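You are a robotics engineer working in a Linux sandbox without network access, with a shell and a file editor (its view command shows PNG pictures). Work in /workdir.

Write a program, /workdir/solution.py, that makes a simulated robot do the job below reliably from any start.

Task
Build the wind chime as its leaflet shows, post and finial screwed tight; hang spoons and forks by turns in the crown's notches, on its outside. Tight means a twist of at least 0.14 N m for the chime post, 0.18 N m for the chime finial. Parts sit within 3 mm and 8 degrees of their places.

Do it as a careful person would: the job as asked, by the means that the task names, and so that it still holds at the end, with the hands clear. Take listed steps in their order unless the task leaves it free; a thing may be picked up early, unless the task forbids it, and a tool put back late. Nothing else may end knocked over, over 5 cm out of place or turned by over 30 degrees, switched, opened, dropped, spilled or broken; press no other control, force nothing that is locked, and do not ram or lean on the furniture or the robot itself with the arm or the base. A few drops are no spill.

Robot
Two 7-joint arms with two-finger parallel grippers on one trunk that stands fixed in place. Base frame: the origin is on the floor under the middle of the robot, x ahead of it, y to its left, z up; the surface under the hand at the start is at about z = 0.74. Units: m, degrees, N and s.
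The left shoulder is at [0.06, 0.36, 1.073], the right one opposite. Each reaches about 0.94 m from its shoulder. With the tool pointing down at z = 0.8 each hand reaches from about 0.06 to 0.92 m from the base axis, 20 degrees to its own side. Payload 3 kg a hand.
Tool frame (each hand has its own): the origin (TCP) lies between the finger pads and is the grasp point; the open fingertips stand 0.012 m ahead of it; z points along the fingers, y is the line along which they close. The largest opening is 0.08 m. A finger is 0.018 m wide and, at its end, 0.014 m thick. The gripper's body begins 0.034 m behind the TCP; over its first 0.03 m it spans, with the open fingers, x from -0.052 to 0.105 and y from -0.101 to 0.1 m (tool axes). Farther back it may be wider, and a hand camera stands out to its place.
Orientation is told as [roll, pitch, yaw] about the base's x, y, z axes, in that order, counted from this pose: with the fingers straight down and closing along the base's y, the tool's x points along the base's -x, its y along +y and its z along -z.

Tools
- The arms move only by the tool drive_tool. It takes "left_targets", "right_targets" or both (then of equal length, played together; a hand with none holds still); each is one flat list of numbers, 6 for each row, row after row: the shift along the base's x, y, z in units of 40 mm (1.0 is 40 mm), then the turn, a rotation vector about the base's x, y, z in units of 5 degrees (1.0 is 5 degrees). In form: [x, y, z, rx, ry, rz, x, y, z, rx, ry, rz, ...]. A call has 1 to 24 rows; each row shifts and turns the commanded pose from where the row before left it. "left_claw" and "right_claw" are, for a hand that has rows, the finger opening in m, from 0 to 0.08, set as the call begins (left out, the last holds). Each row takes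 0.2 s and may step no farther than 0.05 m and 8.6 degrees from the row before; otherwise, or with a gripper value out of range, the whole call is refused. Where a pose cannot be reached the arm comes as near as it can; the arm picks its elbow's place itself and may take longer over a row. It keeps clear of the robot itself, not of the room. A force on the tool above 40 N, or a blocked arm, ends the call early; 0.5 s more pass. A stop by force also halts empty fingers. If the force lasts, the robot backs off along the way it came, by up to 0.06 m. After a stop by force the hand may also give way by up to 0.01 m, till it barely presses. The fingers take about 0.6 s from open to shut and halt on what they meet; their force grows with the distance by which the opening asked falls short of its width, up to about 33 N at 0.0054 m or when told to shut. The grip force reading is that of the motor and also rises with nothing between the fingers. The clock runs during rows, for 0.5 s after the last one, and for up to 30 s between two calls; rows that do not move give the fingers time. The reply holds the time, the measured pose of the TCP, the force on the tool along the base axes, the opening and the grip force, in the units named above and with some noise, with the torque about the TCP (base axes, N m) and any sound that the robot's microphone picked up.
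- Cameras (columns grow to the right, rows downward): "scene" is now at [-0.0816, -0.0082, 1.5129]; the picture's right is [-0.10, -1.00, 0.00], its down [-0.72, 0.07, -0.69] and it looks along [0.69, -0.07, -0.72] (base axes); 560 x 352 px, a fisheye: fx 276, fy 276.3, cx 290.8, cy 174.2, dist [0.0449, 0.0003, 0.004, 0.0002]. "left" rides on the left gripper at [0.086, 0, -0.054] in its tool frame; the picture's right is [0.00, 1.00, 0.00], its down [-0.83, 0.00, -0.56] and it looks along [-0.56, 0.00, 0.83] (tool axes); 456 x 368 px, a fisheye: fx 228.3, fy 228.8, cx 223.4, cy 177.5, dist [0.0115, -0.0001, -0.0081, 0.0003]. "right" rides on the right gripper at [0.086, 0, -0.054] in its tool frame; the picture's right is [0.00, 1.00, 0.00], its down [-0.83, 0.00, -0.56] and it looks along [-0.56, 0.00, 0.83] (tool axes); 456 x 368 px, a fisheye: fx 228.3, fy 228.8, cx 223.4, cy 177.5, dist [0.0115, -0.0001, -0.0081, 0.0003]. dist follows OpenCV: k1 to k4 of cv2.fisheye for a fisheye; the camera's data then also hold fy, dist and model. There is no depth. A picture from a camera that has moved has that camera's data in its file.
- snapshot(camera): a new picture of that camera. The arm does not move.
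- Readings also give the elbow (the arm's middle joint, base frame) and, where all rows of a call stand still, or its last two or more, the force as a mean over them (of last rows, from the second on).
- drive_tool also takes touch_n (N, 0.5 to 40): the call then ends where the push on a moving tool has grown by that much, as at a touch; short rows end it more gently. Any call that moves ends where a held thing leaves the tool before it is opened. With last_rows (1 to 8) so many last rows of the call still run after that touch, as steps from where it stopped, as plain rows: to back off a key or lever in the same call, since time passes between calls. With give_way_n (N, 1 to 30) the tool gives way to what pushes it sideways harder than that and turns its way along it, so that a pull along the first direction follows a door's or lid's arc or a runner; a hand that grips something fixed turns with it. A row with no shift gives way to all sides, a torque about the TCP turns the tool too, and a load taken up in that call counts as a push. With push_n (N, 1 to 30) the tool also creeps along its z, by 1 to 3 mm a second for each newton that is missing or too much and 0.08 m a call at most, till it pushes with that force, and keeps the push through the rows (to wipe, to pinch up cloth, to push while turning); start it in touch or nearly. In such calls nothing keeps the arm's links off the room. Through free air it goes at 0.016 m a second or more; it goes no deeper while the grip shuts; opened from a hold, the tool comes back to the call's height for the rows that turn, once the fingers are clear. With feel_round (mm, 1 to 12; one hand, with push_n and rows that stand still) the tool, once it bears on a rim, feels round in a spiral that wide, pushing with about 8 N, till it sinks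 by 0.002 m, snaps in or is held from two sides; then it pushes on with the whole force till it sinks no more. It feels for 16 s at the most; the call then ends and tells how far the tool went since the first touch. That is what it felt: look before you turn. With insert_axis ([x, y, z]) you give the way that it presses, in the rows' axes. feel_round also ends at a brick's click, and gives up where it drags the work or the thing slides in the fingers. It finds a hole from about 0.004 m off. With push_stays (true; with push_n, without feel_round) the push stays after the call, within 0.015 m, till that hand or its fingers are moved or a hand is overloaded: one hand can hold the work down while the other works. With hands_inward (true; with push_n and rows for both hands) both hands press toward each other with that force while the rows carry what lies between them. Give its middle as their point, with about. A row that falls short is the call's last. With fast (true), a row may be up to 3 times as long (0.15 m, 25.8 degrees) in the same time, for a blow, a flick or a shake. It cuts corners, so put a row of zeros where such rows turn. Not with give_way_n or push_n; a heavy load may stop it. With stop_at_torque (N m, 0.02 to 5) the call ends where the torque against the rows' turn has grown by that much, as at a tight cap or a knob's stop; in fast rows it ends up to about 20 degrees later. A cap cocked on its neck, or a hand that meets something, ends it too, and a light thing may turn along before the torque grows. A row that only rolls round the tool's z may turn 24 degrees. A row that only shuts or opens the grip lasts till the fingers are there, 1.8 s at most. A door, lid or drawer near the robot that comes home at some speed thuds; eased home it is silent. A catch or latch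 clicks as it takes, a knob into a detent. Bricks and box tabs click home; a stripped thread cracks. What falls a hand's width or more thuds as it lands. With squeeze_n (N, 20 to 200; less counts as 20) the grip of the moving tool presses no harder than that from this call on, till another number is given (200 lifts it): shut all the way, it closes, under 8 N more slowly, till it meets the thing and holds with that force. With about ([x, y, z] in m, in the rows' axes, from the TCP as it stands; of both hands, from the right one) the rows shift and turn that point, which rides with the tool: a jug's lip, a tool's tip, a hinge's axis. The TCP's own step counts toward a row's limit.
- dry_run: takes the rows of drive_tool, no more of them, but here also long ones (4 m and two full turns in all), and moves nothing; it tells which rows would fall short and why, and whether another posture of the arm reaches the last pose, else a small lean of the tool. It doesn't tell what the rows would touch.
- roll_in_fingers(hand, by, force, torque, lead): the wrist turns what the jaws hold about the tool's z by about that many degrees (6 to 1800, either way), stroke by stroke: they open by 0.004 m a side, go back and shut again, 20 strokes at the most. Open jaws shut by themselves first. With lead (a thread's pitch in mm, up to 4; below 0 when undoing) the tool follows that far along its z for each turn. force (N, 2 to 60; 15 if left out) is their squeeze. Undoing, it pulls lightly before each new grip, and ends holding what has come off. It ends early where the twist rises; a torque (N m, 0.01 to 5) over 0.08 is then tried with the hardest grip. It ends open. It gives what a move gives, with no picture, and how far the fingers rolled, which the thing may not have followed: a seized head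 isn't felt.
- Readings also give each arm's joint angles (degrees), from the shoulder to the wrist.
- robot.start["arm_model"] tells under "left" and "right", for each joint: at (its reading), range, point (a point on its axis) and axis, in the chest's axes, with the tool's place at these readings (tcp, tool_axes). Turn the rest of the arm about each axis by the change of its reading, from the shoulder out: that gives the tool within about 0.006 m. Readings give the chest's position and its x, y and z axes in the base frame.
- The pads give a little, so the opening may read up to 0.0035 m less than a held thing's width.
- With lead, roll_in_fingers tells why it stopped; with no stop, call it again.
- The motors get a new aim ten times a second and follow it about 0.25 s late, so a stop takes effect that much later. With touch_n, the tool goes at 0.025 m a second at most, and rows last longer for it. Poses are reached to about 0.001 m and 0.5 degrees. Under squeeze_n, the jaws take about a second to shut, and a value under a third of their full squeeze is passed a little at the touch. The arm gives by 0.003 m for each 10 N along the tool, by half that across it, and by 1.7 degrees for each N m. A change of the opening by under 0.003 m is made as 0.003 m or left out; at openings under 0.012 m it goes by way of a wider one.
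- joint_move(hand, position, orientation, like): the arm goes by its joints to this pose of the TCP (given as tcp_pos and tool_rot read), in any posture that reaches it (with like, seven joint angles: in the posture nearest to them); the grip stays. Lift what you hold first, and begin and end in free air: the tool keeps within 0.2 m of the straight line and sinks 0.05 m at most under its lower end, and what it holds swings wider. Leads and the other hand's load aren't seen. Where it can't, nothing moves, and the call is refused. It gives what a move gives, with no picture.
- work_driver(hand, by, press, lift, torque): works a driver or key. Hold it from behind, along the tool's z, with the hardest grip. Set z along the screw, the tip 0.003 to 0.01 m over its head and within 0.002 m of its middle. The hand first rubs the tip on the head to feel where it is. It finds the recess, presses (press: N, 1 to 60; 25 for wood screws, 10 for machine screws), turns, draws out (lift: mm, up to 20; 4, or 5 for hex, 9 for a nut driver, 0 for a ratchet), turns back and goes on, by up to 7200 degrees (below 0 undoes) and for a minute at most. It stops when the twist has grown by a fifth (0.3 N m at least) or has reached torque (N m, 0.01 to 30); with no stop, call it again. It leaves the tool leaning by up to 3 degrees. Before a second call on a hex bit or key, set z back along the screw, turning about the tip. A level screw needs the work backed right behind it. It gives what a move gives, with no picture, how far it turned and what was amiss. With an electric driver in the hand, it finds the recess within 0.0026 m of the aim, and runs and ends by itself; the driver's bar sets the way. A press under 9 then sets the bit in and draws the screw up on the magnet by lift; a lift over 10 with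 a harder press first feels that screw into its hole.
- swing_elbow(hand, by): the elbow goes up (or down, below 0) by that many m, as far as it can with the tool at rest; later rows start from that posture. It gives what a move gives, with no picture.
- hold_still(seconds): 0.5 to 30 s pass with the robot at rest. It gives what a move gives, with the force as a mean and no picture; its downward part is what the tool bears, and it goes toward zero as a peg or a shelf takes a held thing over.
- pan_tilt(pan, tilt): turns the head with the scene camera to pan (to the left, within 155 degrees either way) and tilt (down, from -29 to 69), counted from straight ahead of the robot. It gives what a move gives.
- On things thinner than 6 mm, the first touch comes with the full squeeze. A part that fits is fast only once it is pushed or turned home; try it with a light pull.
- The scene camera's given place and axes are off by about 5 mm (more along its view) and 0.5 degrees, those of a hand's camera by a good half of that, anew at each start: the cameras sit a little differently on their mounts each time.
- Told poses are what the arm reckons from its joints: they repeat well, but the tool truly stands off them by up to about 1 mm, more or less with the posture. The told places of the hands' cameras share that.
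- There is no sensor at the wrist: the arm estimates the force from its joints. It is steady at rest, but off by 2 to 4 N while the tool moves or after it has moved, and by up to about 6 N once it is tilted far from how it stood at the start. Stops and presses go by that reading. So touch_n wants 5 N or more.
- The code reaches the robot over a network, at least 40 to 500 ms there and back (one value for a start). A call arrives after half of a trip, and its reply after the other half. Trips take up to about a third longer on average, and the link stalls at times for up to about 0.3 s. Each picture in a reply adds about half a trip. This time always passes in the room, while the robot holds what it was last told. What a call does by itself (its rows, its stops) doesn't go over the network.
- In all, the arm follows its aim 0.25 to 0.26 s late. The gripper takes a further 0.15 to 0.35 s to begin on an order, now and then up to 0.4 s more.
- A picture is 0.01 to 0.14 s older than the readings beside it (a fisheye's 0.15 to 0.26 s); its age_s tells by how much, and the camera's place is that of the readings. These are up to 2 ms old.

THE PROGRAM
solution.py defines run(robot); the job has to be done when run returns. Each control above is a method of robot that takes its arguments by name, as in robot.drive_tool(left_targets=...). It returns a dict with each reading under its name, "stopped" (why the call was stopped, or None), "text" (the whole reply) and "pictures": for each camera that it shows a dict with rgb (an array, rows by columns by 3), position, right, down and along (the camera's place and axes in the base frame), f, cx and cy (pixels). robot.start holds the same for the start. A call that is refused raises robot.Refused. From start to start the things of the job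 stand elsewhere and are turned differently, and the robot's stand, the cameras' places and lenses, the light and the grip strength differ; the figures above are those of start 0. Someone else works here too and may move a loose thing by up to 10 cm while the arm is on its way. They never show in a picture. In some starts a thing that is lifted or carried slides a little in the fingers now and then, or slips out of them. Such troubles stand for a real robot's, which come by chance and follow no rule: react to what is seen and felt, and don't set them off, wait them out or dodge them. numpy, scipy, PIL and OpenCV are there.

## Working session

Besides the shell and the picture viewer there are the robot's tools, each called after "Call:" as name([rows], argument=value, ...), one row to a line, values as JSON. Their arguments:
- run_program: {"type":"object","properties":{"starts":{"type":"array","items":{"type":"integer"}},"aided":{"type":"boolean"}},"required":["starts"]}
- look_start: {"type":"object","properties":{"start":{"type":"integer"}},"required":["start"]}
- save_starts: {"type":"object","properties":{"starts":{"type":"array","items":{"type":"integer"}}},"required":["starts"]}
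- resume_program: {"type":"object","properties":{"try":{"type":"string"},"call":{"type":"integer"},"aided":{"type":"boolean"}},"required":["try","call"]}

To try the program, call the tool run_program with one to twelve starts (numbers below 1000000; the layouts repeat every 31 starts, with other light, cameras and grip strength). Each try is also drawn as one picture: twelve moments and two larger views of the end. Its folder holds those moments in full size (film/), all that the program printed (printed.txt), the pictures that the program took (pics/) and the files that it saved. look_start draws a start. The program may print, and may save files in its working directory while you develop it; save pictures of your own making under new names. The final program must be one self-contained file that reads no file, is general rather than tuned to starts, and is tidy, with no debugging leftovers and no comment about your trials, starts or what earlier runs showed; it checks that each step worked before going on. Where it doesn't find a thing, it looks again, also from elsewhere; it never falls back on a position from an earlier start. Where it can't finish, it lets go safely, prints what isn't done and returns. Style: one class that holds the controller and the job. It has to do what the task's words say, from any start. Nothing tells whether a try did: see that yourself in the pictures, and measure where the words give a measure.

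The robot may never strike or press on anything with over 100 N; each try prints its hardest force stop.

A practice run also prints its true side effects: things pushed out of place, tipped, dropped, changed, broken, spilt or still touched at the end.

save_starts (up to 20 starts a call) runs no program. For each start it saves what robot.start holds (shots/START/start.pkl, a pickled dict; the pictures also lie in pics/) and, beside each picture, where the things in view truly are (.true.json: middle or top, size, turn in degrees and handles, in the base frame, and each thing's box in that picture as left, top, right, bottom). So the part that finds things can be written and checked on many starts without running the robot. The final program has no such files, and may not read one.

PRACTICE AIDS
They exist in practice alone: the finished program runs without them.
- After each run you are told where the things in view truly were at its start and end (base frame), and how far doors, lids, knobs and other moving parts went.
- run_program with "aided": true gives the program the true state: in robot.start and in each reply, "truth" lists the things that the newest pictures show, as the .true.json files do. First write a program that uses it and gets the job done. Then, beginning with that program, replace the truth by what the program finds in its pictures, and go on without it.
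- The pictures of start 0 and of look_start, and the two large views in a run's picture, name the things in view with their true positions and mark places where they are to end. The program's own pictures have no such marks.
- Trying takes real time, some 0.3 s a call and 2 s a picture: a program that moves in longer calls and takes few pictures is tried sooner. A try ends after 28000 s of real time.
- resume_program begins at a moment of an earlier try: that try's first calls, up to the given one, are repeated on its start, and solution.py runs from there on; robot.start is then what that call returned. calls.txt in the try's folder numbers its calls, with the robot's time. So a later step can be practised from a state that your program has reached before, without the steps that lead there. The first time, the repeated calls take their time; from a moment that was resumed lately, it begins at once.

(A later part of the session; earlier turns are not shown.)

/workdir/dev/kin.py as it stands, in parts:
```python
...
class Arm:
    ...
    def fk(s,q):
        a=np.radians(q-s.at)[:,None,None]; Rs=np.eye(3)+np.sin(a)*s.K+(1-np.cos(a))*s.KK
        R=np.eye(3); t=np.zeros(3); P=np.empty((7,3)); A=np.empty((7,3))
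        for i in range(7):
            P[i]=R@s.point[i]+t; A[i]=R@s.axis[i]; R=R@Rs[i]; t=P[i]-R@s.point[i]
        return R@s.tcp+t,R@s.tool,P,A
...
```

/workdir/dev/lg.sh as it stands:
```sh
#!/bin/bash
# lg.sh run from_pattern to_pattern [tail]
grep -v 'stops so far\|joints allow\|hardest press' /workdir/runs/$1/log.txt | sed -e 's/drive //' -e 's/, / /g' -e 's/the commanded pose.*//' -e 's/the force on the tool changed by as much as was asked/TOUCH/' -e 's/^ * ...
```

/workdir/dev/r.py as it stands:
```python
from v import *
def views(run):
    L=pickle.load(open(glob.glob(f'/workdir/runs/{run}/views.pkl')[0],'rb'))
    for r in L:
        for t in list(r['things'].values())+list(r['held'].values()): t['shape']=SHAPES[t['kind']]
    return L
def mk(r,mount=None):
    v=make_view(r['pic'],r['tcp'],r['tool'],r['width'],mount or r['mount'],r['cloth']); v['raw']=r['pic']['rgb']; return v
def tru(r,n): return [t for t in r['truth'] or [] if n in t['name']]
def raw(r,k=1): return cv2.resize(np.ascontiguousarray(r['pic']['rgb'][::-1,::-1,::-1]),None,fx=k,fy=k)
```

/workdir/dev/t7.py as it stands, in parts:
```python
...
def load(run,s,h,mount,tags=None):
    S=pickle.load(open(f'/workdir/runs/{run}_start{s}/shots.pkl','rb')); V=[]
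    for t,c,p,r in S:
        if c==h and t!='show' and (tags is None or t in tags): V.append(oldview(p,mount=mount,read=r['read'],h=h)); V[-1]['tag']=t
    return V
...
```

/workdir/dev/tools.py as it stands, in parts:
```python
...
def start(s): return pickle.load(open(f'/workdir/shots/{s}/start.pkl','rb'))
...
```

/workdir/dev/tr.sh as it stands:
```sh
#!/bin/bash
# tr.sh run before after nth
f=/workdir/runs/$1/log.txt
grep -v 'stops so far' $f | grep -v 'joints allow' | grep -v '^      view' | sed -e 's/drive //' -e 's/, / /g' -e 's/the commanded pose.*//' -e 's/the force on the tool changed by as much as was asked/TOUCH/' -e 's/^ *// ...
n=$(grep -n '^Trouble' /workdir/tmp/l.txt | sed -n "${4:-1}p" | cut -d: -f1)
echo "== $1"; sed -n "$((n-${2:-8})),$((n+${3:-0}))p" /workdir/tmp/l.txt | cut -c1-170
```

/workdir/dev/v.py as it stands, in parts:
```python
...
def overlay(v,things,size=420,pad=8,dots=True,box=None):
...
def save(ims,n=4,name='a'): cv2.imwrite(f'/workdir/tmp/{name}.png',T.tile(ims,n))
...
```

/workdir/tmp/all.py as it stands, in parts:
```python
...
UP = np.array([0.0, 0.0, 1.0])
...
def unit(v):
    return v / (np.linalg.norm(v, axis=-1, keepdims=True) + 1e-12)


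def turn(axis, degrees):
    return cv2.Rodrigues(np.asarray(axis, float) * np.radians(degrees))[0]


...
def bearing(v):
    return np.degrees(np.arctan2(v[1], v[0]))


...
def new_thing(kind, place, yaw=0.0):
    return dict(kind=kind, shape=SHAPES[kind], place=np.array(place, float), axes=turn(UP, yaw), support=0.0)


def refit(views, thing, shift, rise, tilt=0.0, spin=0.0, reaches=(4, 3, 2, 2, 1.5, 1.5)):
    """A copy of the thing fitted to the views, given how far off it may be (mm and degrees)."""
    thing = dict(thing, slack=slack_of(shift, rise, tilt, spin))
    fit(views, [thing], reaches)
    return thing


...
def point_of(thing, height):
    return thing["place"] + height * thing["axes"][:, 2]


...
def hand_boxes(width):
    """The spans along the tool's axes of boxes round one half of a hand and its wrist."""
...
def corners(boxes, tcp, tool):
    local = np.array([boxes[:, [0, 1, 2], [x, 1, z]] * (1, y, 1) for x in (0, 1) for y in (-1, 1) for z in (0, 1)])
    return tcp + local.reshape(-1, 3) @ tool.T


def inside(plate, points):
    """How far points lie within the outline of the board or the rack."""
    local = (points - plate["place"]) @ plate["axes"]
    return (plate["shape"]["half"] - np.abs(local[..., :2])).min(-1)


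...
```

```bash
cd /workdir/dev; cat v.py; cat debug.py | head -90; cat > t37.py <<'E'
from r import *
L=views('030_start20')
for i,r in enumerate(L):
    if 'dome' in r['things'] and ('close' in r['stage'] or 'search' in r['stage']) and 'bead 2' not in r['held'].get('left',{}).get('name',''):
        d=r['things']['dome']
        if np.linalg.norm(r['tcp'][:2]-d['place'][:2])<0.12: print(i,r['stage'][-30:],r['tcp'].round(3),d['place'].round(3),[ (x['centre'].round(3) if hasattr(x['centre'],'round') else x['centre']) for x in tru(r,'dome')])
E
python t37.py | head -30
```

```text
import sys,pickle,glob
sys.path.insert(0,'/workdir/dev')
import tools as T
_src=''.join(open(f).read() for f in sorted(glob.glob('/workdir/src/*.py'))); open('/workdir/tmp/all.py','w').write(_src); exec(compile(_src,'/workdir/tmp/all.py','exec'))
np.set_printoptions(precision=4,suppress=True,linewidth=200)
CAMERA_PLACE = np.array([0.0864, 0.0, -0.0545])
CAMERA_AXES = np.array([[0, 1, 0], [-0.8272, 0, -0.5619], [-0.5619, 0, 0.8272]])
def nominal(): return [CAMERA_PLACE.copy(),CAMERA_AXES.copy()]
def oldview(p,width=0.08,mount=None,read=None,h=None):
    if read: tcp=np.array(read[h+'_tcp_pos']); R=T.rpy(*read[h+'_tool_rot']); width=read[h+'_width']
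    else:
        R=Rotation.from_matrix(np.array([p['right'],p['down'],p['along']]).T@CAMERA_AXES).as_matrix(); tcp=p['position']-R@CAMERA_PLACE
    v=make_view(p,tcp,R,width,mount or nominal()); v['raw']=p['rgb']; return v
def overlay(v,things,size=420,pad=8,dots=True,box=None):
    O=[outline(v,t) for t in things]; P=np.vstack([o[1] for o in O])
    if len(P)==0: P=project(v,things[0]['place'])[None]
    c=(P.min(0)+P.max(0))/2; half=(P.max(0)-P.min(0)).max()/2+pad
    if box: c,half=project(v,np.array(box[0],float)),box[1]
    k=size/2/half; M=np.array([[-k,0,size/2+k*c[0]],[0,-k,size/2+k*c[1]]])
    raw=v['raw'] if 'raw' in v else v['rgb'].astype(np.uint8)
    im=cv2.warpAffine(np.ascontiguousarray(raw[...,::-1]),M,(size,size),flags=cv2.INTER_CUBIC)
    if dots:
        for p in P: cv2.circle(im,tuple(np.round((M@[p[0],p[1],1])*8).astype(int)),8,(255,255,0),-1,cv2.LINE_AA,3)
    return im
def save(ims,n=4,name='a'): cv2.imwrite(f'/workdir/tmp/{name}.png',T.tile(ims,n))
def plane(v,o,ex,ey,w,h,res,grid=0.005):
    u=(np.arange(int(w/res))-int(w/res)/2+.5)*res; y=(np.arange(int(h/res))-int(h/res)/2+.5)*res
    P=np.asarray(o,float)+u[None,:,None]*np.asarray(ex,float)+y[:,None,None]*np.asarray(ey,float)
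    uv=project(v,P).astype(np.float32)
    im=cv2.remap(np.ascontiguousarray(v['raw'][...,::-1]),uv[...,0],uv[...,1],cv2.INTER_CUBIC)
    H,W=im.shape[:2]
    for i in range(-40,41):
        for j in range(-40,41):
            x=int(round(W/2-.5+i*grid/res)); y=int(round(H/2-.5+j*grid/res))
            if 0<=x<W and 0<=y<H: cv2.circle(im,(x,y),2 if i==j==0 else 1,(255,255,0) if (i and j) else (255,0,255),-1)
    return im


# ======== development wrapper
import pickle as _pk, time as _tm, traceback as _tb
np.set_printoptions(precision=4, suppress=True, linewidth=200)
_LOG = dict(views=[], n=0, depth=0, stage='')
def _fmt(a):
    if isinstance(a, np.ndarray): return str(a.round(4).tolist())
    if isinstance(a, (tuple, list)): return '(' + ','.join(_fmt(x) for x in a[:6]) + ')'
    if isinstance(a, (float, np.floating)): return '%.4g' % a
    if callable(a) or isinstance(a, dict): return '.'
    return str(a)
class _Robot:
    def __init__(s, r): s._r = r; s.start = r.start; s.Refused = r.Refused
    def __getattr__(s, n):
        def f(**k):
            r = getattr(s._r, n)(**k); _LOG['n'] += 1
            h = k.get('hand') or ('left' if 'left_targets' in k else 'right' if 'right_targets' in k else None)
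            if 'truth' in r and n == 'snapshot': _LOG['truth'] = r['truth']
            if n != 'snapshot':
                extra = [l for l in r['text'].split('\n') if not l.startswith(('t:', 'left_', 'right_', 'chest', 'head', 'left joints', 'right joints'))]
                if h: print('      .%d %s %s t%.0f' % (_LOG['n'], n[:5], h[0], r['t']), r[h + '_tcp_pos'], r[h + '_tool_rot'], 'F', r[h + '_wrist_force'], 'Tz', r[h + '_ft_torque'][2], 'w', r[h + '_width'], r[h + '_grip_force'], 'q', *[round(x) for x in r[h + '_joint angles']])
                for l in extra: print('    >>', _LOG['n'], l[:260])
            return r
        return f
def _wrap(name):
    old = getattr(WindChime, name)
    def f(self, *a, **k):
        print(' ' * _LOG['depth'] + '#%d' % _LOG['n'], name, *[_fmt(x) for x in a if not (isinstance(x, list) and x and isinstance(x[0], dict))])
        _LOG['depth'] += 1; was = _LOG['stage']; _LOG['stage'] = was + '/' + name + ''.join(' ' + x for x in a if isinstance(x, str))
        if _LOG['depth'] == 1: _pk.dump({k: ({n: {a: b for a, b in t.items() if a != 'views'} for n, t in v.items()} if k in ('things', 'held') else v) for k, v in self.__dict__.items() if k not in ('robot', 'reading', 'views')}, open('state_%d.pkl' % _LOG['n'], 'wb'))
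        try: return old(self, *a, **k)
        finally: _LOG['depth'] -= 1; _LOG['stage'] = was
    setattr(WindChime, name, f)
_QUIET = 'run find_wall chime_in_place askew grounded aside_grip free_ground follow part_grip ceiling first_notch route pose outward attitude width drive shift move settle fingers rest reaches floor obstacles boxes room best_grip note let_go hung_at build_in spot_margins all_round travel hover look in_hand note_held holds upright identify overview attempt steps'.split()
for _n in [n for n in vars(WindChime) if not n.startswith('_') and n not in _QUIET]: _wrap(_n)
_look = WindChime.look
def _look2(self, hand):
    v = _look(self, hand)
    strip = lambda t: {k: x for k, x in t.items() if k in ('kind', 'place', 'axes', 'name')}
    _LOG['views'].append(dict(n=_LOG['n'], stage=_LOG['stage'], hand=hand, pic=_LOG['pic'], tcp=v['tcp'], tool=v['tool'], width=v['width'], mount=list(self.mount[hand]), cloth=v['cloth'],
        things={n: strip(t) for n, t in self.things.items()}, held={h: strip(t) for h, t in self.held.items()}, truth=_LOG.pop('truth', None)))
    print('      view', len(_LOG['views']) - 1)
    return v
WindChime.look = _look2
_mv = make_view
def make_view(picture, *a):
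    _LOG['pic'] = picture
    return _mv(picture, *a)
def run(robot):
    import contextlib, io
    c = WindChime(_Robot(robot)); t0 = _tm.process_time(); o = io.StringIO(); end = ''
    with contextlib.redirect_stdout(o):
        try: _script(c)
        except Exception: end = _tb.format_exc(); print(end)
    open('log.txt', 'w').write(o.getvalue())
    print(*[l for l in o.getvalue().split('\n') if l.startswith(('Not done', 'Trouble'))], end[-160:], 'END cpu %.0f' % (_tm.process_time() - t0), sep='\n')
    _pk.dump(_LOG['views'], open('views.pkl', 'wb'))
def _script(c): c.run()
50 p left disc/close_in left disc [0.794 0.393 0.837] [0.704 0.357 0.741] [[0.706, 0.36, 0.753]]
51 p left disc/close_in left disc [0.793 0.393 0.791] [0.704 0.357 0.741] [[0.706, 0.36, 0.753]]
52 p left disc/close_in left disc [0.793 0.393 0.761] [0.704 0.357 0.741] [[0.706, 0.36, 0.753]]
58 p left tube/close_in left tube [0.775 0.265 0.89 ] [0.704 0.357 0.741] [[0.706, 0.36, 0.753]]
59 p left tube/close_in left tube [0.774 0.265 0.847] [0.704 0.357 0.741] [[0.706, 0.36, 0.753]]
60 p left tube/close_in left tube [0.774 0.265 0.817] [0.704 0.357 0.741] [[0.706, 0.36, 0.753]]
66 ft bead 1/close_in left bead 1 [0.72  0.285 0.837] [0.704 0.357 0.741] [[0.706, 0.36, 0.753]]
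67 ft bead 1/close_in left bead 1 [0.721 0.284 0.791] [0.704 0.357 0.741] [[0.706, 0.36, 0.753]]
68 ft bead 1/close_in left bead 1 [0.721 0.284 0.762] [0.704 0.357 0.741] [[0.706, 0.36, 0.753]]
82 ft bead 2/close_in left bead 2 [0.635 0.354 0.827] [0.704 0.357 0.741] [[0.706, 0.36, 0.753]]
83 ft bead 2/close_in left bead 2 [0.635 0.355 0.785] [0.704 0.357 0.741] [[0.706, 0.36, 0.753]]
84 ft bead 2/close_in left bead 2 [0.635 0.354 0.755] [0.704 0.357 0.741] [[0.706, 0.36, 0.753]]
90 p left dome/close_in left dome [0.7   0.356 0.844] [0.704 0.357 0.741] [[0.706, 0.36, 0.753]]
91 p left dome/close_in left dome [0.699 0.358 0.803] [0.704 0.359 0.746] [[0.706, 0.36, 0.753]]
92 asp left dome/search left dome [0.644 0.299 1.   ] [0.704 0.359 0.746] [[0.706, 0.36, 0.753]]
93 asp left dome/search left dome [0.644 0.42  1.   ] [0.704 0.359 0.746] [[0.706, 0.36, 0.753]]
94 p left dome/close_in left dome [0.696 0.359 0.846] [0.696 0.359 0.743] [[0.706, 0.36, 0.753]]
95 asp left dome/search left dome [0.636 0.3   0.999] [0.696 0.359 0.743] [[0.706, 0.36, 0.753]]
96 asp left dome/search left dome [0.636 0.419 1.   ] [0.696 0.359 0.743] [[0.706, 0.36, 0.753]]
97 p left dome/close_in left dome [0.696 0.359 0.845] [0.696 0.361 0.743] [[0.706, 0.36, 0.753]]
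98 asp left dome/search left dome [0.635 0.301 0.999] [0.696 0.361 0.743] [[0.706, 0.36, 0.753]]
99 asp left dome/search left dome [0.636 0.421 1.   ] [0.696 0.361 0.743] [[0.706, 0.36, 0.753]]
100 p left dome/close_in left dome [0.697 0.36  0.843] [0.698 0.361 0.74 ] [[0.706, 0.36, 0.753]]
101 asp left dome/search left dome [0.639 0.3   0.999] [0.698 0.361 0.74 ] [[0.706, 0.36, 0.753]]
102 asp left dome/search left dome [0.638 0.422 1.   ] [0.698 0.361 0.74 ] [[0.706, 0.36, 0.753]]
103 p left dome/close_in left dome [0.698 0.362 0.842] [0.7   0.361 0.739] [[0.706, 0.36, 0.753]]
104 asp left dome/search left dome [0.639 0.301 1.   ] [0.7   0.361 0.739] [[0.706, 0.36, 0.753]]
105 asp left dome/search left dome [0.64  0.422 1.001] [0.7   0.361 0.739] [[0.706, 0.36, 0.753]]
106 p left dome/close_in left dome [0.698 0.362 0.844] [0.699 0.362 0.74 ] [[0.706, 0.36, 0.753]]
107 asp left dome/search left dome [0.639 0.301 1.   ] [0.699 0.362 0.74 ] [[0.706, 0.36, 0.753]]
```

```bash
cd /workdir/dev; cat > t38.py <<'E'
from r import *
L=views('030_start20'); ims=[]
for i in (90,91,92,94):
    r=L[i]; v=mk(r); d=new_thing('dome',[0.706,0.36,0.74])
    ims.append(overlay(v,[d],330,box=(point_of(d,0.012),70 if i!=92 else 40)))
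for i in (90,91,92,94):
    r=L[i]; v=mk(r); d=new_thing('dome',[0.706,0.36,0.74])
    ims.append(overlay(v,[d],330,dots=False,box=(point_of(d,0.012),70 if i!=92 else 40)))
    e=refit([v],d,3,0.7,2,0,(2,1.5)); print(i,e['place'],e['support'])
save(ims,4)
E
python t38.py
```

```text
90 [0.706  0.36   0.7406] 0.5079831275812996
91 [0.7056 0.3603 0.7414] 0.5250657265921721
92 [0.7049 0.3597 0.7397] 0.5851937668413711
94 [0.7058 0.3605 0.7407] 0.5081529034325603
```

View /workdir/tmp/a.png

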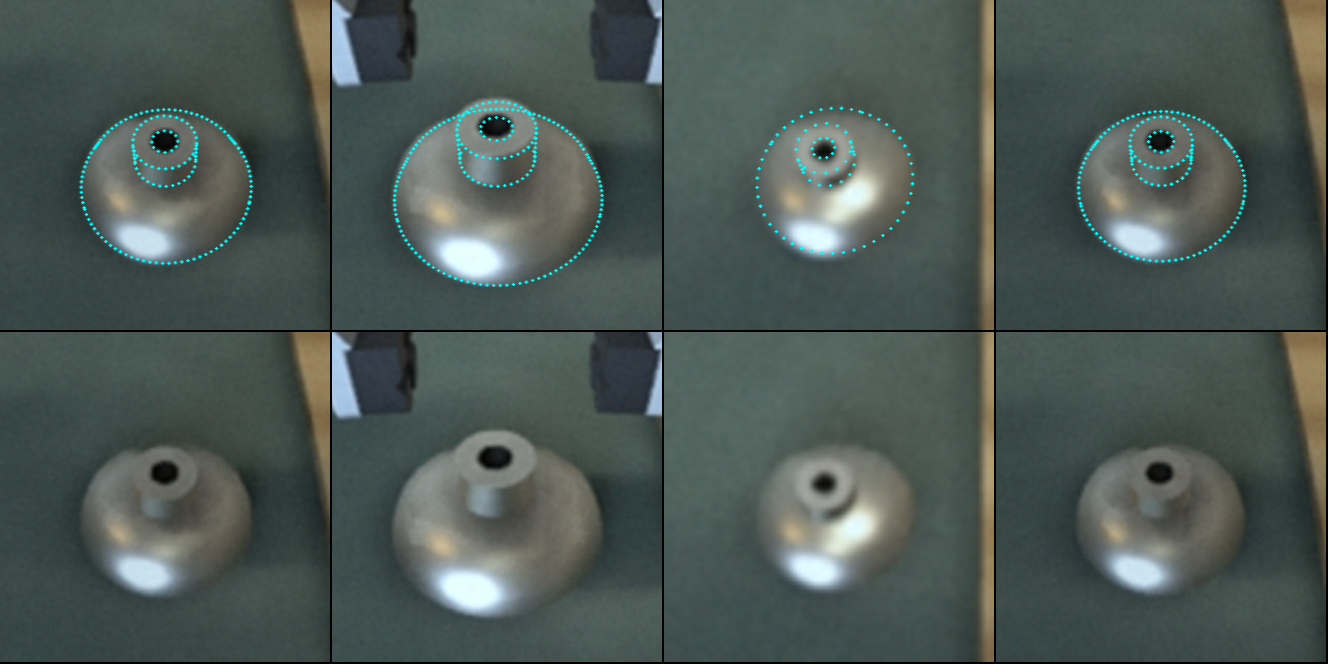

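```bash
cd /workdir/dev; grep -v '^      \.\|>>' ../runs/030_start24/log.txt | awk '/place_foot/{f=1} f{print; if(/Trouble/)exit}' | grep -v cand | cut -c1-140 | head -50; ./tr.sh 030_start23 0 0 1 | head -3;  grep -v '^      \.\|>>\|cand' ../runs/030_start23/log.txt | awk '/stack_part bead 2/{f=1} f{print; if(/sight_tip/)exit}' | cut -c1-120 | head -50
```

```text
#41 place_foot
spot [ 0.652 -0.048  0.74 ] 0.021 0.6692312081784593
 #41 clear_way [0.652, -0.048, 0.74]
  #41 make_room finial . [0.652, -0.048, 0.74]
   #41 study_finial
      view 10
      view 11
      view 12
  finial [0.6846 0.0289 0.7527] 66 90 0.74 0.65
  #48 lay_aside finial [0.652, -0.048, 0.74]
   #48 grasp left finial .
    #48 close_in left finial .
     #48 study_finial
      view 13
  close finial [0.6846 0.0289 0.7526] [0.407 0.914 0.   ] 0.62
      view 14
  close finial [0.6846 0.0289 0.7526] [0.407 0.914 0.   ] 0.64
      view 15
  close finial [0.6846 0.0289 0.7526] [0.407 0.914 0.   ] 0.62
   #61 put_down [0.652, -0.048, 0.74]
    #67 release left
  #69 park left
 #72 slide_foot [0.652, -0.048, 0.74]
  #72 study_foot right
      view 16
      view 17
      view 18
      view 19
   #82 calibrate right (foot)
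mount right [ 85.25   2.07 -46.92] [0.15] [ 0.7877 -0.0829  0.74  ]
   #82 search right foot
      view 20
      view 21
  #87 grasp right foot .
   #87 close_in right foot .
   #87 search right foot
      view 22
      view 23
   #91 close_in right foot .
   #91 search right foot
      view 24
      view 25
   #95 close_in right foot .
   #95 search right foot
      view 26
      view 27
Trouble: the foot could not be grasped
== 030_start23
Trouble: the finial slipped out of the fingers
#333 stack_part bead 2
 #333 thread bead 2 0.255 0.059
  #333 take_part bead 2 0.255
   #333 make_room bead 2 . [0.6165, -0.128, 0.7404]
   #333 grasp left bead 2 .
    #333 close_in left bead 2 .
      view 79
  close bead 2 [0.5627 0.1121 0.7388] [0. 0. 1.] 0.36
      view 80
  close bead 2 [0.5636 0.1115 0.7387] [0. 0. 1.] 0.34
    #339 search left bead 2
      view 81
      view 82
    #344 close_in left bead 2 .
      view 83
  close bead 2 [0.5624 0.1119 0.7412] [0. 0. 1.] 0.56
      view 84
  close bead 2 [0.5617 0.1117 0.7424] [0. 0. 1.] 0.49
    #351 search left bead 2
      view 85
      view 86
    #356 close_in left bead 2 .
      view 87
  close bead 2 [0.5627 0.1118 0.7409] [0. 0. 1.] 0.55
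      view 88
  close bead 2 [0.5617 0.1118 0.7422] [0. 0. 1.] 0.51
    #363 search left bead 2
      view 89
      view 90
Trouble: the bead 2 could not be grasped
#368 recover
 #368 park left
 #371 park right
 #371 find_lost
#371 stack_part bead 2
 #371 thread bead 2 0.255 0.059
  #371 take_part bead 2 0.255
   #371 make_room bead 2 . [0.6165, -0.128, 0.7404]
   #371 grasp left bead 2 .
    #371 close_in left bead 2 .
      view 91
  close bead 2 [0.5621 0.112  0.7421] [0. 0. 1.] 0.56
      view 92
  close bead 2 [0.5615 0.1117 0.7429] [0. 0. 1.] 0.52
      view 93
  close bead 2 [0.5615 0.1117 0.7429] [0. 0. 1.] 0.53
   #384 carry_near left (-41.25,-0.1)
   #386 check_held left
      view 94
  held [-0.2 -0.3 -0.4] [ 0.7  1.2 -0. ] 0.63
```

```bash
cd /workdir/dev; cat > t38.py <<'E'
from r import *
L=views('030_start24'); ims=[]
for i in (16,17,20,22):
    r=L[i]; v=mk(r); d=r['things']['foot']; print(i,d['place'],tru(r,'foot')[0]['centre'],r['mount'][0])
    ims.append(overlay(v,[d],330,box=(point_of(d,0.012),150 if i<20 else 110)))
L=views('030_start23')
for i in (79,80,84,92):
    r=L[i]; v=mk(r); d=r['things']['bead 2']; print(i,d['place'],[x['centre'] for x in tru(r,'bead')])
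    ims.append(overlay(v,[d],330,box=(point_of(d,0.012),70)))
save(ims,4)
E
python t38.py; ./lg.sh 030_start23 '#344 close_in' 'search' 12;  ./lg.sh 030_start24 '#87 grasp' 'Trouble' 100 | grep cand | head
```

```text
16 [ 0.7875 -0.0829  0.7403] [0.85, -0.101, 0.757] [ 0.0855  0.0007 -0.0469]
17 [ 0.7875 -0.0829  0.7403] [0.85, -0.101, 0.757] [ 0.0855  0.0007 -0.0469]
20 [ 0.7875 -0.0829  0.7403] [0.85, -0.101, 0.757] [ 0.0855  0.0007 -0.0469]
22 [ 0.8488 -0.1005  0.7402] [0.85, -0.101, 0.757] [ 0.0855  0.0007 -0.0469]
79 [0.5625 0.1139 0.7389] [[0.562, 0.112, 0.75]]
80 [0.5627 0.1121 0.74  ] [[0.562, 0.112, 0.75]]
84 [0.5624 0.1119 0.7412] [[0.562, 0.112, 0.75]]
92 [0.5621 0.112  0.7421] [[0.562, 0.112, 0.75]]
#344 close_in left bead 2 .
.345 l t624 [0.5612 0.1122 1.0002] [0.0 0.1 -16.1] F [0.2 1.0 1.7] Tz 0.13 w 0.08 0.1 q 4 7 22 121 -3 52 12
.346 l t626 [0.5609 0.1135 0.8293] [-0.1 0.1 -16.2] F [1.3 -0.5 1.5] Tz 0.23 w 0.08 0.2 q 6 26 19 125 -16 31 21
view 83
close bead 2 [0.5624 0.1119 0.7412] [0. 0. 1.] 0.56
.348 l t627 [0.5623 0.1114 0.785] [-0.1 -0.2 -16.3] F [0.7 0.6 1.2] Tz 0.14 w 0.04 0.1 q 9 32 16 123 -19 27 23
view 84
close bead 2 [0.5617 0.1117 0.7424] [0. 0. 1.] 0.49
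.350 l t629 [0.562 0.1117 0.7602] [0.0 -0.2 -16.2] F [0.9 0.2 1.2] Tz 0.19 w 0.04 0.0 q 10 35 14 122 -20 24 24
>> 350 stopped in row 7 (left hand): TOUCH; 
.351 l t631 [0.5617 0.1119 0.8001] [-0.1 -0.2 -16.2] F [0.8 -0.6 -0.4] Tz 0.09 w 0.04 0.0 q 8 30 17 124 -17 28 22
#351 search left bead 2
cand foot [0.846 -0.1 0.74 ] 0.86 0.68 [0. 0. 1.]
cand foot [0.723 -0.238 0.74 ] 0.14 0.18 [0. 0. 1.]
cand foot [0.741 -0.238 0.74 ] 0.14 0.21 [0. 0. 1.]
cand foot [0.844 -0.1 0.74 ] 0.86 0.72 [0. 0. 1.]
cand foot [0.724 -0.238 0.74 ] 0.14 0.17 [0. 0. 1.]
cand foot [0.739 -0.238 0.74 ] 0.14 0.21 [0. 0. 1.]
cand foot [0.845 -0.1 0.74 ] 0.86 0.74 [0. 0. 1.]
```

View /workdir/tmp/a.png

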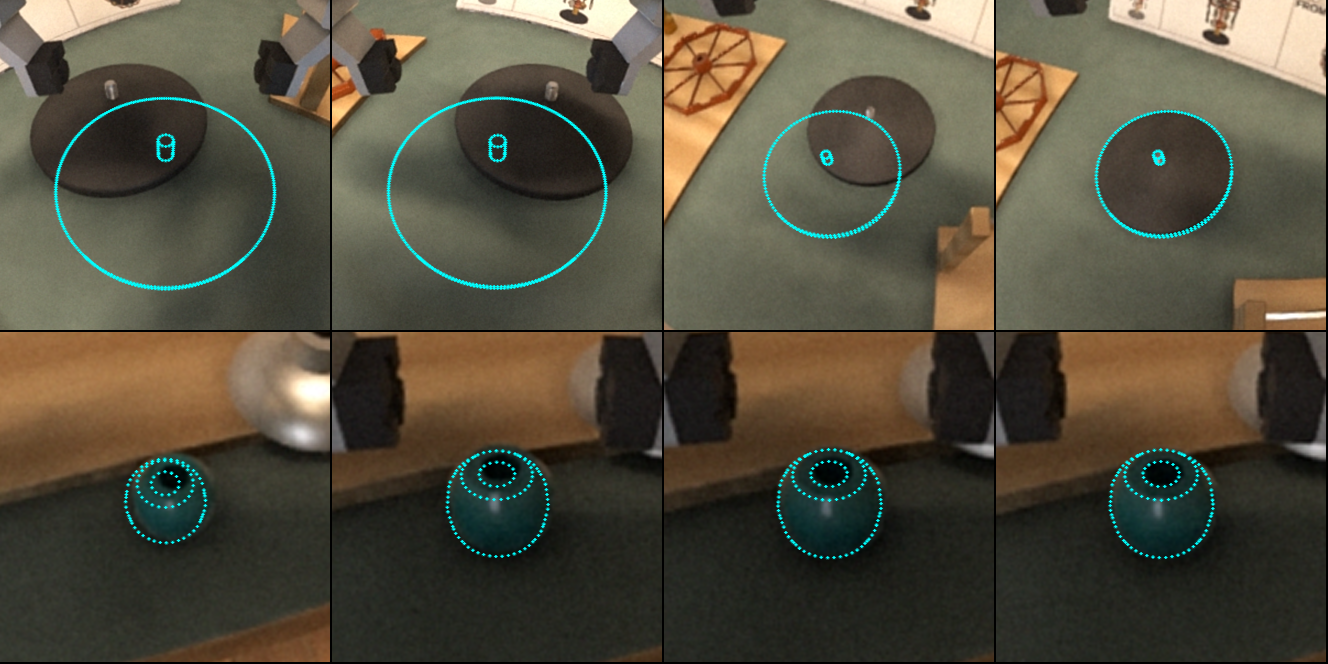

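```bash
cd /workdir/dev; cat > t38.py <<'E'
from r import *
L=views('030_start23')
for i in (84,88,92,93):
    r=L[i]; b=r['things']['board']; e=corners(hand_boxes(0.04)[:2],r['tcp'],r['tool']); print(i,r['tcp'],bearing(r['tool'][:,1])-90,b['place'],bearing(b['axes'][:,0]),(inside(b,e)*1000).max().round(1), [(x['centre'],x.get('turn')) for x in tru(r,'board')])
r=L[93]; print({k:v['place'].round(3).tolist() for k,v in r['things'].items() if k in ('dome','finial','bead 2')},[(x['name'],x['centre']) for x in r['truth']])
save([raw(L[84],1.4),raw(L[93],1.4)],2)
E
python t38.py; ./lg.sh 030_start23 '#356 close_in' 'search' 5; ./lg.sh 030_start23 '#371 close_in' 'carry_near' 12
```

```text
84 [0.5623 0.1114 0.785 ] -16.30034906549595 [0.7321 0.0804 0.7405] 0.06913969128537387 1.2 [([0.73, 0.08, 0.752], None)]
88 [0.5632 0.1123 0.7856] -16.000698142688563 [0.7321 0.0804 0.7405] 0.06913969128537387 1.9 [([0.73, 0.08, 0.752], None)]
92 [0.562  0.1121 0.7863] -16.50052359691479 [0.7321 0.0804 0.7405] 0.06913969128537387 1.1 [([0.73, 0.08, 0.752], None)]
93 [0.5616 0.1111 0.7561] -16.09982546698619 [0.7321 0.0804 0.7405] 0.06913969128537387 0.4 [([0.73, 0.08, 0.752], None)]
{'bead 2': [0.561, 0.112, 0.743], 'dome': [0.594, 0.06, 0.751], 'finial': [0.771, 0.268, 0.74]} [('chime foot', [0.618, -0.13, 0.757]), ('clapper disc', [0.618, -0.129, 0.82]), ('copper tube', [0.618, -0.129, 0.863]), ('copper crown', [0.618, -0.129, 0.927]), ('chime bead', [0.562, 0.112, 0.75]), ('chime dome', [0.595, 0.052, 0.761]), ('chime spoon', [0.712, -0.338, 0.831]), ('chime fork', [0.785, -0.382, 0.831]), ('chime spoon', [0.701, -0.391, 0.831]), ('chime fork', [0.774, -0.434, 0.831]), ('chime spoon', [0.69, -0.444, 0.831]), ('chime fork', [0.763, -0.487, 0.831]), ('chime spoon', [0.68, -0.497, 0.831]),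 ('chime post', [0.618, -0.13, 0.878]), ('chime parts board', [0.73, 0.08, 0.752]), ('cutlery stand', [0.731, -0.439, 0.809])]
close bead 2 [0.5617 0.1118 0.7422] [0. 0. 1.] 0.51
.362 l t643 [0.5621 0.1116 0.76] [0.3 -0.2 -16.4] F [-0.1 0.4 2.3] Tz 0.13 w 0.04 0.0 q 11 35 14 122 -20 24 24
>> 362 stopped in row 7 (left hand): TOUCH; 
.363 l t645 [0.5623 0.1114 0.7994] [0.3 -0.2 -16.3] F [1.2 0.2 0.4] Tz 0.07 w 0.04 0.2 q 9 30 16 124 -18 28 22
#363 search left bead 2
view 92
close bead 2 [0.5615 0.1117 0.7429] [0. 0. 1.] 0.52
.377 l t663 [0.5616 0.1111 0.7561] [-0.1 0.1 -16.1] F [1.1 1.1 1.3] Tz 0.2 w 0.04 0.2 q 10 36 14 122 -21 24 25
view 93
close bead 2 [0.5615 0.1117 0.7429] [0. 0. 1.] 0.53
.379 l t664 [0.5618 0.1123 0.7561] [-0.1 0.1 -16.1] F [0.8 1.2 0.5] Tz 0.22 w 0.04 0.1 q 10 36 14 122 -21 24 25
.380 l t665 [0.5616 0.1111 0.7564] [-0.1 0.1 -16.1] F [1.2 1.3 0.3] Tz 0.18 w 0.04 0.0 q 10 36 14 122 -21 24 25
.381 l t666 [0.5615 0.1111 0.7563] [-0.1 0.1 -16.1] F [1.3 1.3 0.5] Tz 0.17 w 0.04 0.1 q 10 36 14 122 -21 24 25
.382 l t667 [0.5614 0.1122 0.7561] [-0.1 0.1 -16.1] F [1.2 0.8 0.9] Tz 0.17 w 0.04 0.1 q 10 36 14 122 -21 24 25
.383 l t669 [0.5613 0.1125 0.7571] [0.4 0.1 -16.1] F [1.4 0.4 1.7] Tz 0.09 w 0.023 35.9 q 10 36 14 122 -21 25 25
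.384 l t670 [0.5613 0.1124 0.7872] [0.4 0.1 -16.1] F [0.8 -0.5 -0.5] Tz -0.09 w 0.023 35.9 q 9 32 16 123 -19 27 24
#384 carry_near left (-41.25,-0.1)
```

View /workdir/tmp/a.png

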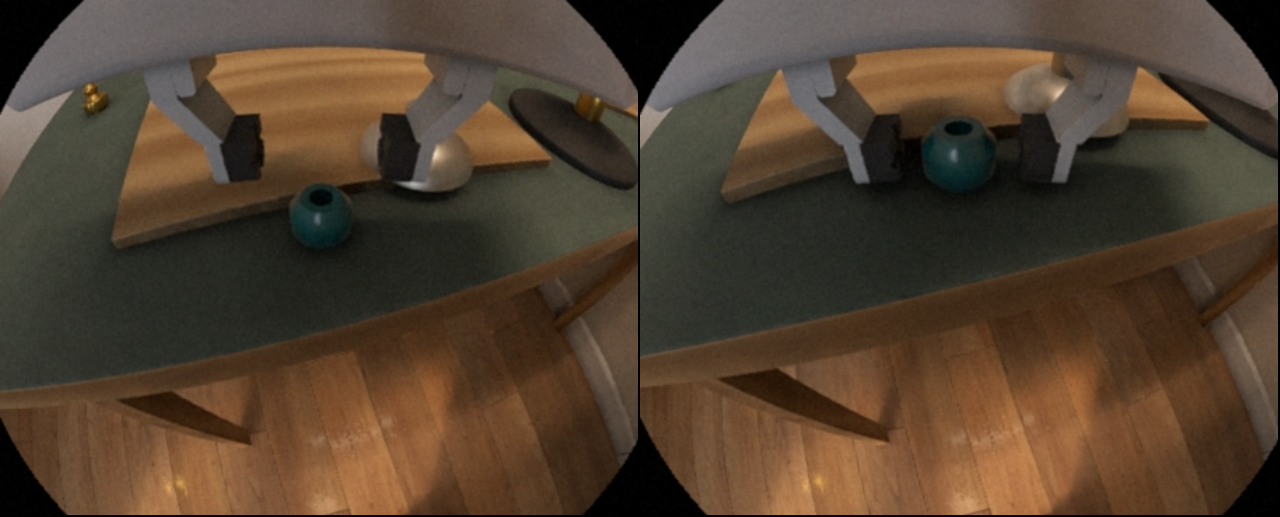

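```bash
cd /workdir/dev; cat kin.py | head -40; grep -n 'lean\|hardest' ../runs/030_start18/log.txt | cut -c1-260 | head -5; ./tr.sh 030_start18 14 0 2; ls ../runs/030_start18 | head -20 | tr '\n' ' '; cat ../runs/030_start18/printed.txt | head
```

```text
def skew(a): return np.array([[0,-a[2],a[1]],[a[2],0,-a[0]],[-a[1],a[0],0]])
class Arm:
    def __init__(s,m,chest):
        s.at=np.array(m['at']); s.lo,s.hi=np.array(m['range']).T
        s.point=np.array(m['point'])+chest; s.axis=np.array(m['axis']); s.axis/=np.linalg.norm(s.axis,axis=1)[:,None]
        s.tcp=np.array(m['tcp'])+chest; s.tool=Rot.from_matrix(np.array(m['tool_axes']).T).as_matrix()
        s.K=np.array([skew(a) for a in s.axis]); s.KK=s.K@s.K
    def fk(s,q):
        a=np.radians(q-s.at)[:,None,None]; Rs=np.eye(3)+np.sin(a)*s.K+(1-np.cos(a))*s.KK
        R=np.eye(3); t=np.zeros(3); P=np.empty((7,3)); A=np.empty((7,3))
        for i in range(7):
            P[i]=R@s.point[i]+t; A[i]=R@s.axis[i]; R=R@Rs[i]; t=P[i]-R@s.point[i]
        return R@s.tcp+t,R@s.tool,P,A
    def ik(s,p,R,q,margin=6):
        q=np.array(q,float)
        for _ in range(60):
            a,B,P,A=s.fk(q); e=np.r_[p-a,0.3*cv2.Rodrigues(R@B.T)[0][:,0]]
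            if e@e<1e-7: return q
            J=np.vstack([np.cross(A,a-P).T,0.3*A.T])
            g=J.T@e; J[:,((q<=s.lo+margin)&(g<0))|((q>=s.hi-margin)&(g>0))]=0
            d=np.degrees(J.T@np.linalg.solve(J@J.T+2e-4*np.eye(6),e))
            q=np.clip(q+d*min(1,15/np.abs(d).max()),s.lo+margin,s.hi-margin)
        return None
def aim(az,tilt,flip=False):
    R=rpy(0,-tilt,az)
    return R@np.diag([-1.,-1,1]) if flip else R
943:    >> 547 the left forearm leant on something, up to 5 N
947:    >> 549 the left forearm leant on something, up to 46 N
948:    >> 549 hardest press of base, trunk or arm so far: 46 N
955:    >> 550 the left forearm leant on something, up to 20 N
956:    >> 550 hardest press of base, trunk or arm so far: 46 N
== 030_start18
finial [0.686  0.3268 0.7607] -57 90 0.748 0.72
#543 grasp left finial .
#543 close_in left finial .
#543 study_finial
.544 l t1001 [0.7096 0.3357 0.8361] [-0.1 0.4 46.2] F [0.6 1.1 -0.8] Tz -0.09 w 0.0797 0.2 q 25 39 -25 103 23 43 34
.545 l t1005 [0.6927 0.316 0.8362] [0.2 46.0 -56.7] F [1.3 -0.7 0.2] Tz -0.23 w 0.0797 0.1 q 23 55 -14 73 -20 88 -39
close finial [0.6859 0.3267 0.7607] [ 0.565 -0.825  0.   ] 0.55
.547 l t1007 [0.6919 0.3188 0.7947] [0.3 46.0 -56.6] F [1.5 -0.3 0.4] Tz -0.18 w 0.0417 0.2 q 24 59 -16 72 -18 85 -38
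>> 547 the left forearm leant on something up to 5 N
close finial [0.6859 0.3267 0.7607] [ 0.565 -0.825  0.   ] 0.58
.549 l t1009 [0.6971 0.3195 0.7864] [1.3 45.1 -55.5] F [-0.9 0.4 0.0] Tz -0.23 w 0.0417 0.0 q 23 60 -15 70 -18 84 -38
>> 549 the left forearm leant on something up to 46 N
>> 549 hardest press of base trunk or arm so far: 46 N
>> 549 stopped in row 6 (left hand): the arm was blocked (forearm on something outside); 
Trouble: the left hand met something
calls.txt film film.png log.txt pics printed.txt solution.py state_0.pkl state_126.pkl state_195.pkl state_260.pkl state_273.pkl state_281.pkl state_314.pkl state_381.pkl state_41.pkl state_424.pkl state_465.pkl state_511.pkl state_549.pkl Trouble: the tube slipped out of the fingers
Trouble: the left hand met something

END cpu 29
```

```bash
cd /workdir/dev; cat > t38.py <<'E'
from r import *
import kin
st=pickle.load(open('/workdir/shots/18/start.pkl','rb'))
A=kin.Arm(st['arm_model']['left'],np.array(st['chest position']))
p,R,P,X=A.fk(np.array([23,60,-15,70,-18,84,-38.])); print(p); print(P)
L=views('030_start18'); k=[i for i,r in enumerate(L) if 540<r['n']<552]; print(k)
r=L[k[-1]]; print({k:v['place'].round(3).tolist() for k,v in r['things'].items() if k in ('foot','board','finial','peg of the post','peg of the tube')})
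save([raw(L[k[0]],1.2),raw(L[k[-1]],1.2),cv2.resize(cv2.imread(glob.glob('/workdir/shots/18/pics/*scene.png')[0]),(547,441))],3)
E
sed -i '1i import numpy as np,cv2\nfrom scipy.spatial.transform import Rotation as Rot' kin.py; python t38.py
```

```text
[0.7011 0.3151 0.7931]
[[0.0601 0.36   1.0729]
 [0.0601 0.36   1.0729]
 [0.312  0.2531 1.2309]
 [0.357  0.2572 1.1618]
 [0.705  0.203  0.9879]
 [0.705  0.203  0.9879]
 [0.7383 0.2554 0.8641]]
[103, 104, 105, 106]
{'board': [0.729, 0.28, 0.74], 'foot': [0.596, 0.05, 0.741], 'peg of the post': [0.844, 0.364, 0.748], 'peg of the tube': [0.775, 0.364, 0.749], 'finial': [0.686, 0.327, 0.761]}
```

View /workdir/tmp/a.png

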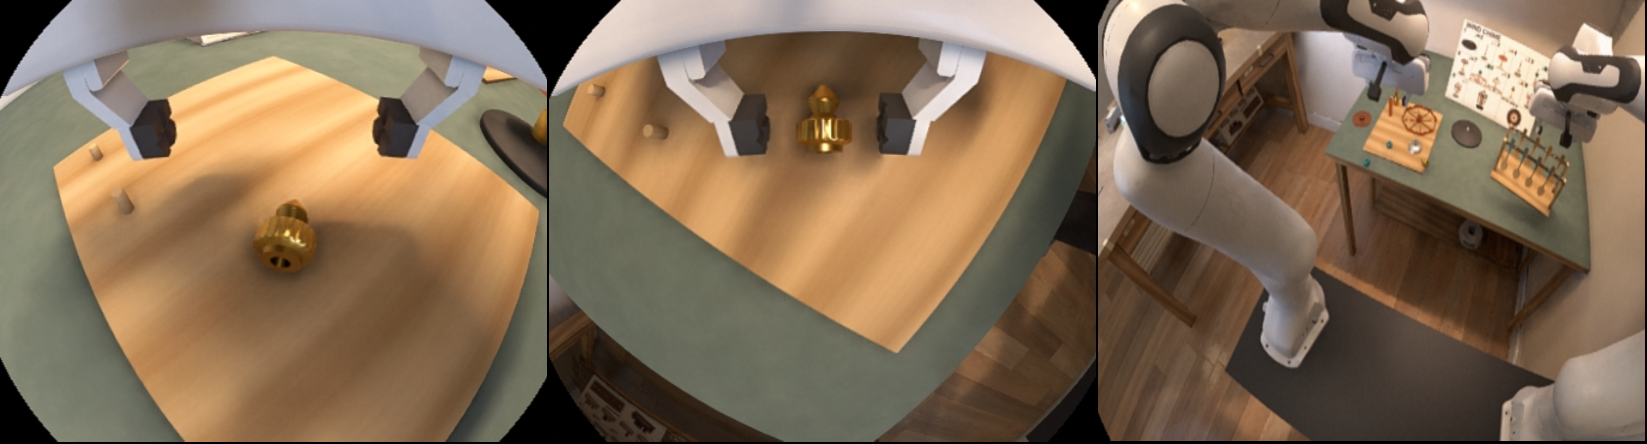

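```bash
cd /workdir/dev; grep -h 'leant' ../runs/0[23]*/log.txt | sed 's/.*>> [0-9]* //' | sort | uniq -c | sort -rn | head; grep -l 'leant' ../runs/0[23]*/log.txt; cat > t39.py <<'E'
from r import *
import kin,re
st=pickle.load(open('/workdir/shots/18/start.pkl','rb'))
def arm(sh,tcp,tool):
    z=tool[:,2]; flange=tcp-0.207*z; fore=unit(flange-sh)
    for _ in range(2):
        wrist=flange-0.088*unit(fore-(fore@z)*z); span=wrist-sh; d=np.linalg.norm(span); side=unit(np.cross(UP,span))
        fore=turn(side,12+np.degrees(np.arccos(min((d*d+0.393**2-0.327**2)/(2*d*0.393),1))))@unit(span)
    return wrist,fore,side
rows=[]
for f in sorted(glob.glob('/workdir/runs/030*/log.txt')):
  for l in open(f):
    m=re.match(r'\s+\.(\d+) \w+ (\w) t\d+ \[(.*?)\] \[(.*?)\].* q (.*)',l)
    if not m or int(m[1])%3: continue
    h='left' if m[2]=='l' else 'right'; tcp=np.array(eval(m[3])); tool=T.rpy(*eval(m[4])); q=np.array(m[5].split(),float)
    A=kin.Arm(st['arm_model'][h],np.array(st['chest position'])); p,R,P,X=A.fk(q)
    w,fo,side=arm(P[1],tcp,tool); z=tool[:,2]
    bend=np.degrees(np.arctan2(np.cross(fo,z)@side,fo@z)); lat=np.degrees(np.arcsin(z@side)); ax=unit(np.cross(fo,z))
    rows.append((int(f.split('start')[1][:2]),int(m[1]),h=='left',bend,lat,q[4],q[5],np.linalg.norm(w-P[5])*1000,np.degrees(np.arccos(abs(fo@X[4]))),np.degrees(np.arccos(ax@X[5])),tcp[2]))
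R=np.array(rows); np.set_printoptions(precision=0)
print(len(R)); print(np.percentile(R[:,7:10],[50,90,99],axis=0)); lo=R[R[:,10]<0.85]; print(np.percentile(lo[:,7:10],[50,90,99],axis=0))
k=np.abs(R[:,4])<10; print(np.percentile((R[k,3]-R[k,6]),[1,10,50,90,99]))
print(R[(R[:,3]<20)&(np.abs(R[:,4])<25)][:,:7][:40])
E
python t39.py
```

```text
      1 the right forearm leant on something, up to 32 N
      1 the right forearm leant on something, up to 25 N
      1 the right forearm leant on something, up to 20 N
      1 the left forearm leant on something, up to 5 N
      1 the left forearm leant on something, up to 46 N
      1 the left forearm leant on something, up to 20 N
../runs/027_start12/log.txt
../runs/030_start18/log.txt
1941
[[ 9.  4.  5.]
 [22. 10. 12.]
 [80. 28. 29.]]
[[ 13.   5.   7.]
 [ 29.  13.  16.]
 [173.  26.  47.]]
[-7. -2. -0.  0.  1.]
[[  14.   90.    1.   19.    0.  -22.   -7.]
 [  14.  258.    1.   12.    7.  -67.    3.]
 [  14.  264.    1.   10.    8.  -84.   -7.]
 [  14.  267.    1.    9.    8.  -86.  -10.]
 [  14.  270.    1.   13.   -6. -102.  -22.]
 [  14.  273.    1.   11.   -4. -129.  -33.]
 [  15.   78.    0.    4.    0.  -36.    6.]
 [  16.   78.    0.    2.   -0.  -34.    4.]
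 [  16.  102.    1.   15.    0.  -24.  -11.]
 [  16.  348.    1.   17.    0.    0.   17.]
 [  17.   81.    0.    5.   -0.  -29.    6.]
 [  18.   60.    1.   11.   -0.   34.   14.]
 [  18.   63.    1.    6.   -1.   43.    8.]
 [  18.   78.    1.   12.    0.  -12.   12.]
 [  18.  321.    1.   17.    0.   -7.   17.]
 [  18.  327.    1.   17.   -0.   -6.   17.]
 [  18.  534.    1.   17.  -14.   24.   17.]
 [  18.  537.    1.   20.  -14.   25.   20.]
 [  20.  123.    1.   19.    0.  -20.   -7.]
 [  20.  198.    1.  -43.   24. -147.   45.]
 [  21.   63.    1.    1.    1.  -17.    1.]
 [  22.   81.    0.    6.   -3.  -34.    2.]
 [  22.  105.    1.   16.   -0.  -24.   -9.]
 [  23.   84.    0.   14.   -0.  -28.  -12.]
 [  24.   81.    0.    6.    0.  -27.    7.]
 [  24.  114.    0.   13.    0.  -24.   14.]
 [  24.  117.    0.   10.   -0.  -25.   12.]
 [  25.   96.    0.   14.   12.  -33.   13.]
 [  25.  111.    1.   15.   -0.  -25.  -11.]
 [  25.  270.    1.    7.    2.  -18.    7.]
 [  25.  276.    1.   17.    1.  -19.   -2.]
 [  25.  279.    1.   17.    1.  -19.   -1.]
 [  25.  282.    1.    8.   -2.  -26.    5.]]
```

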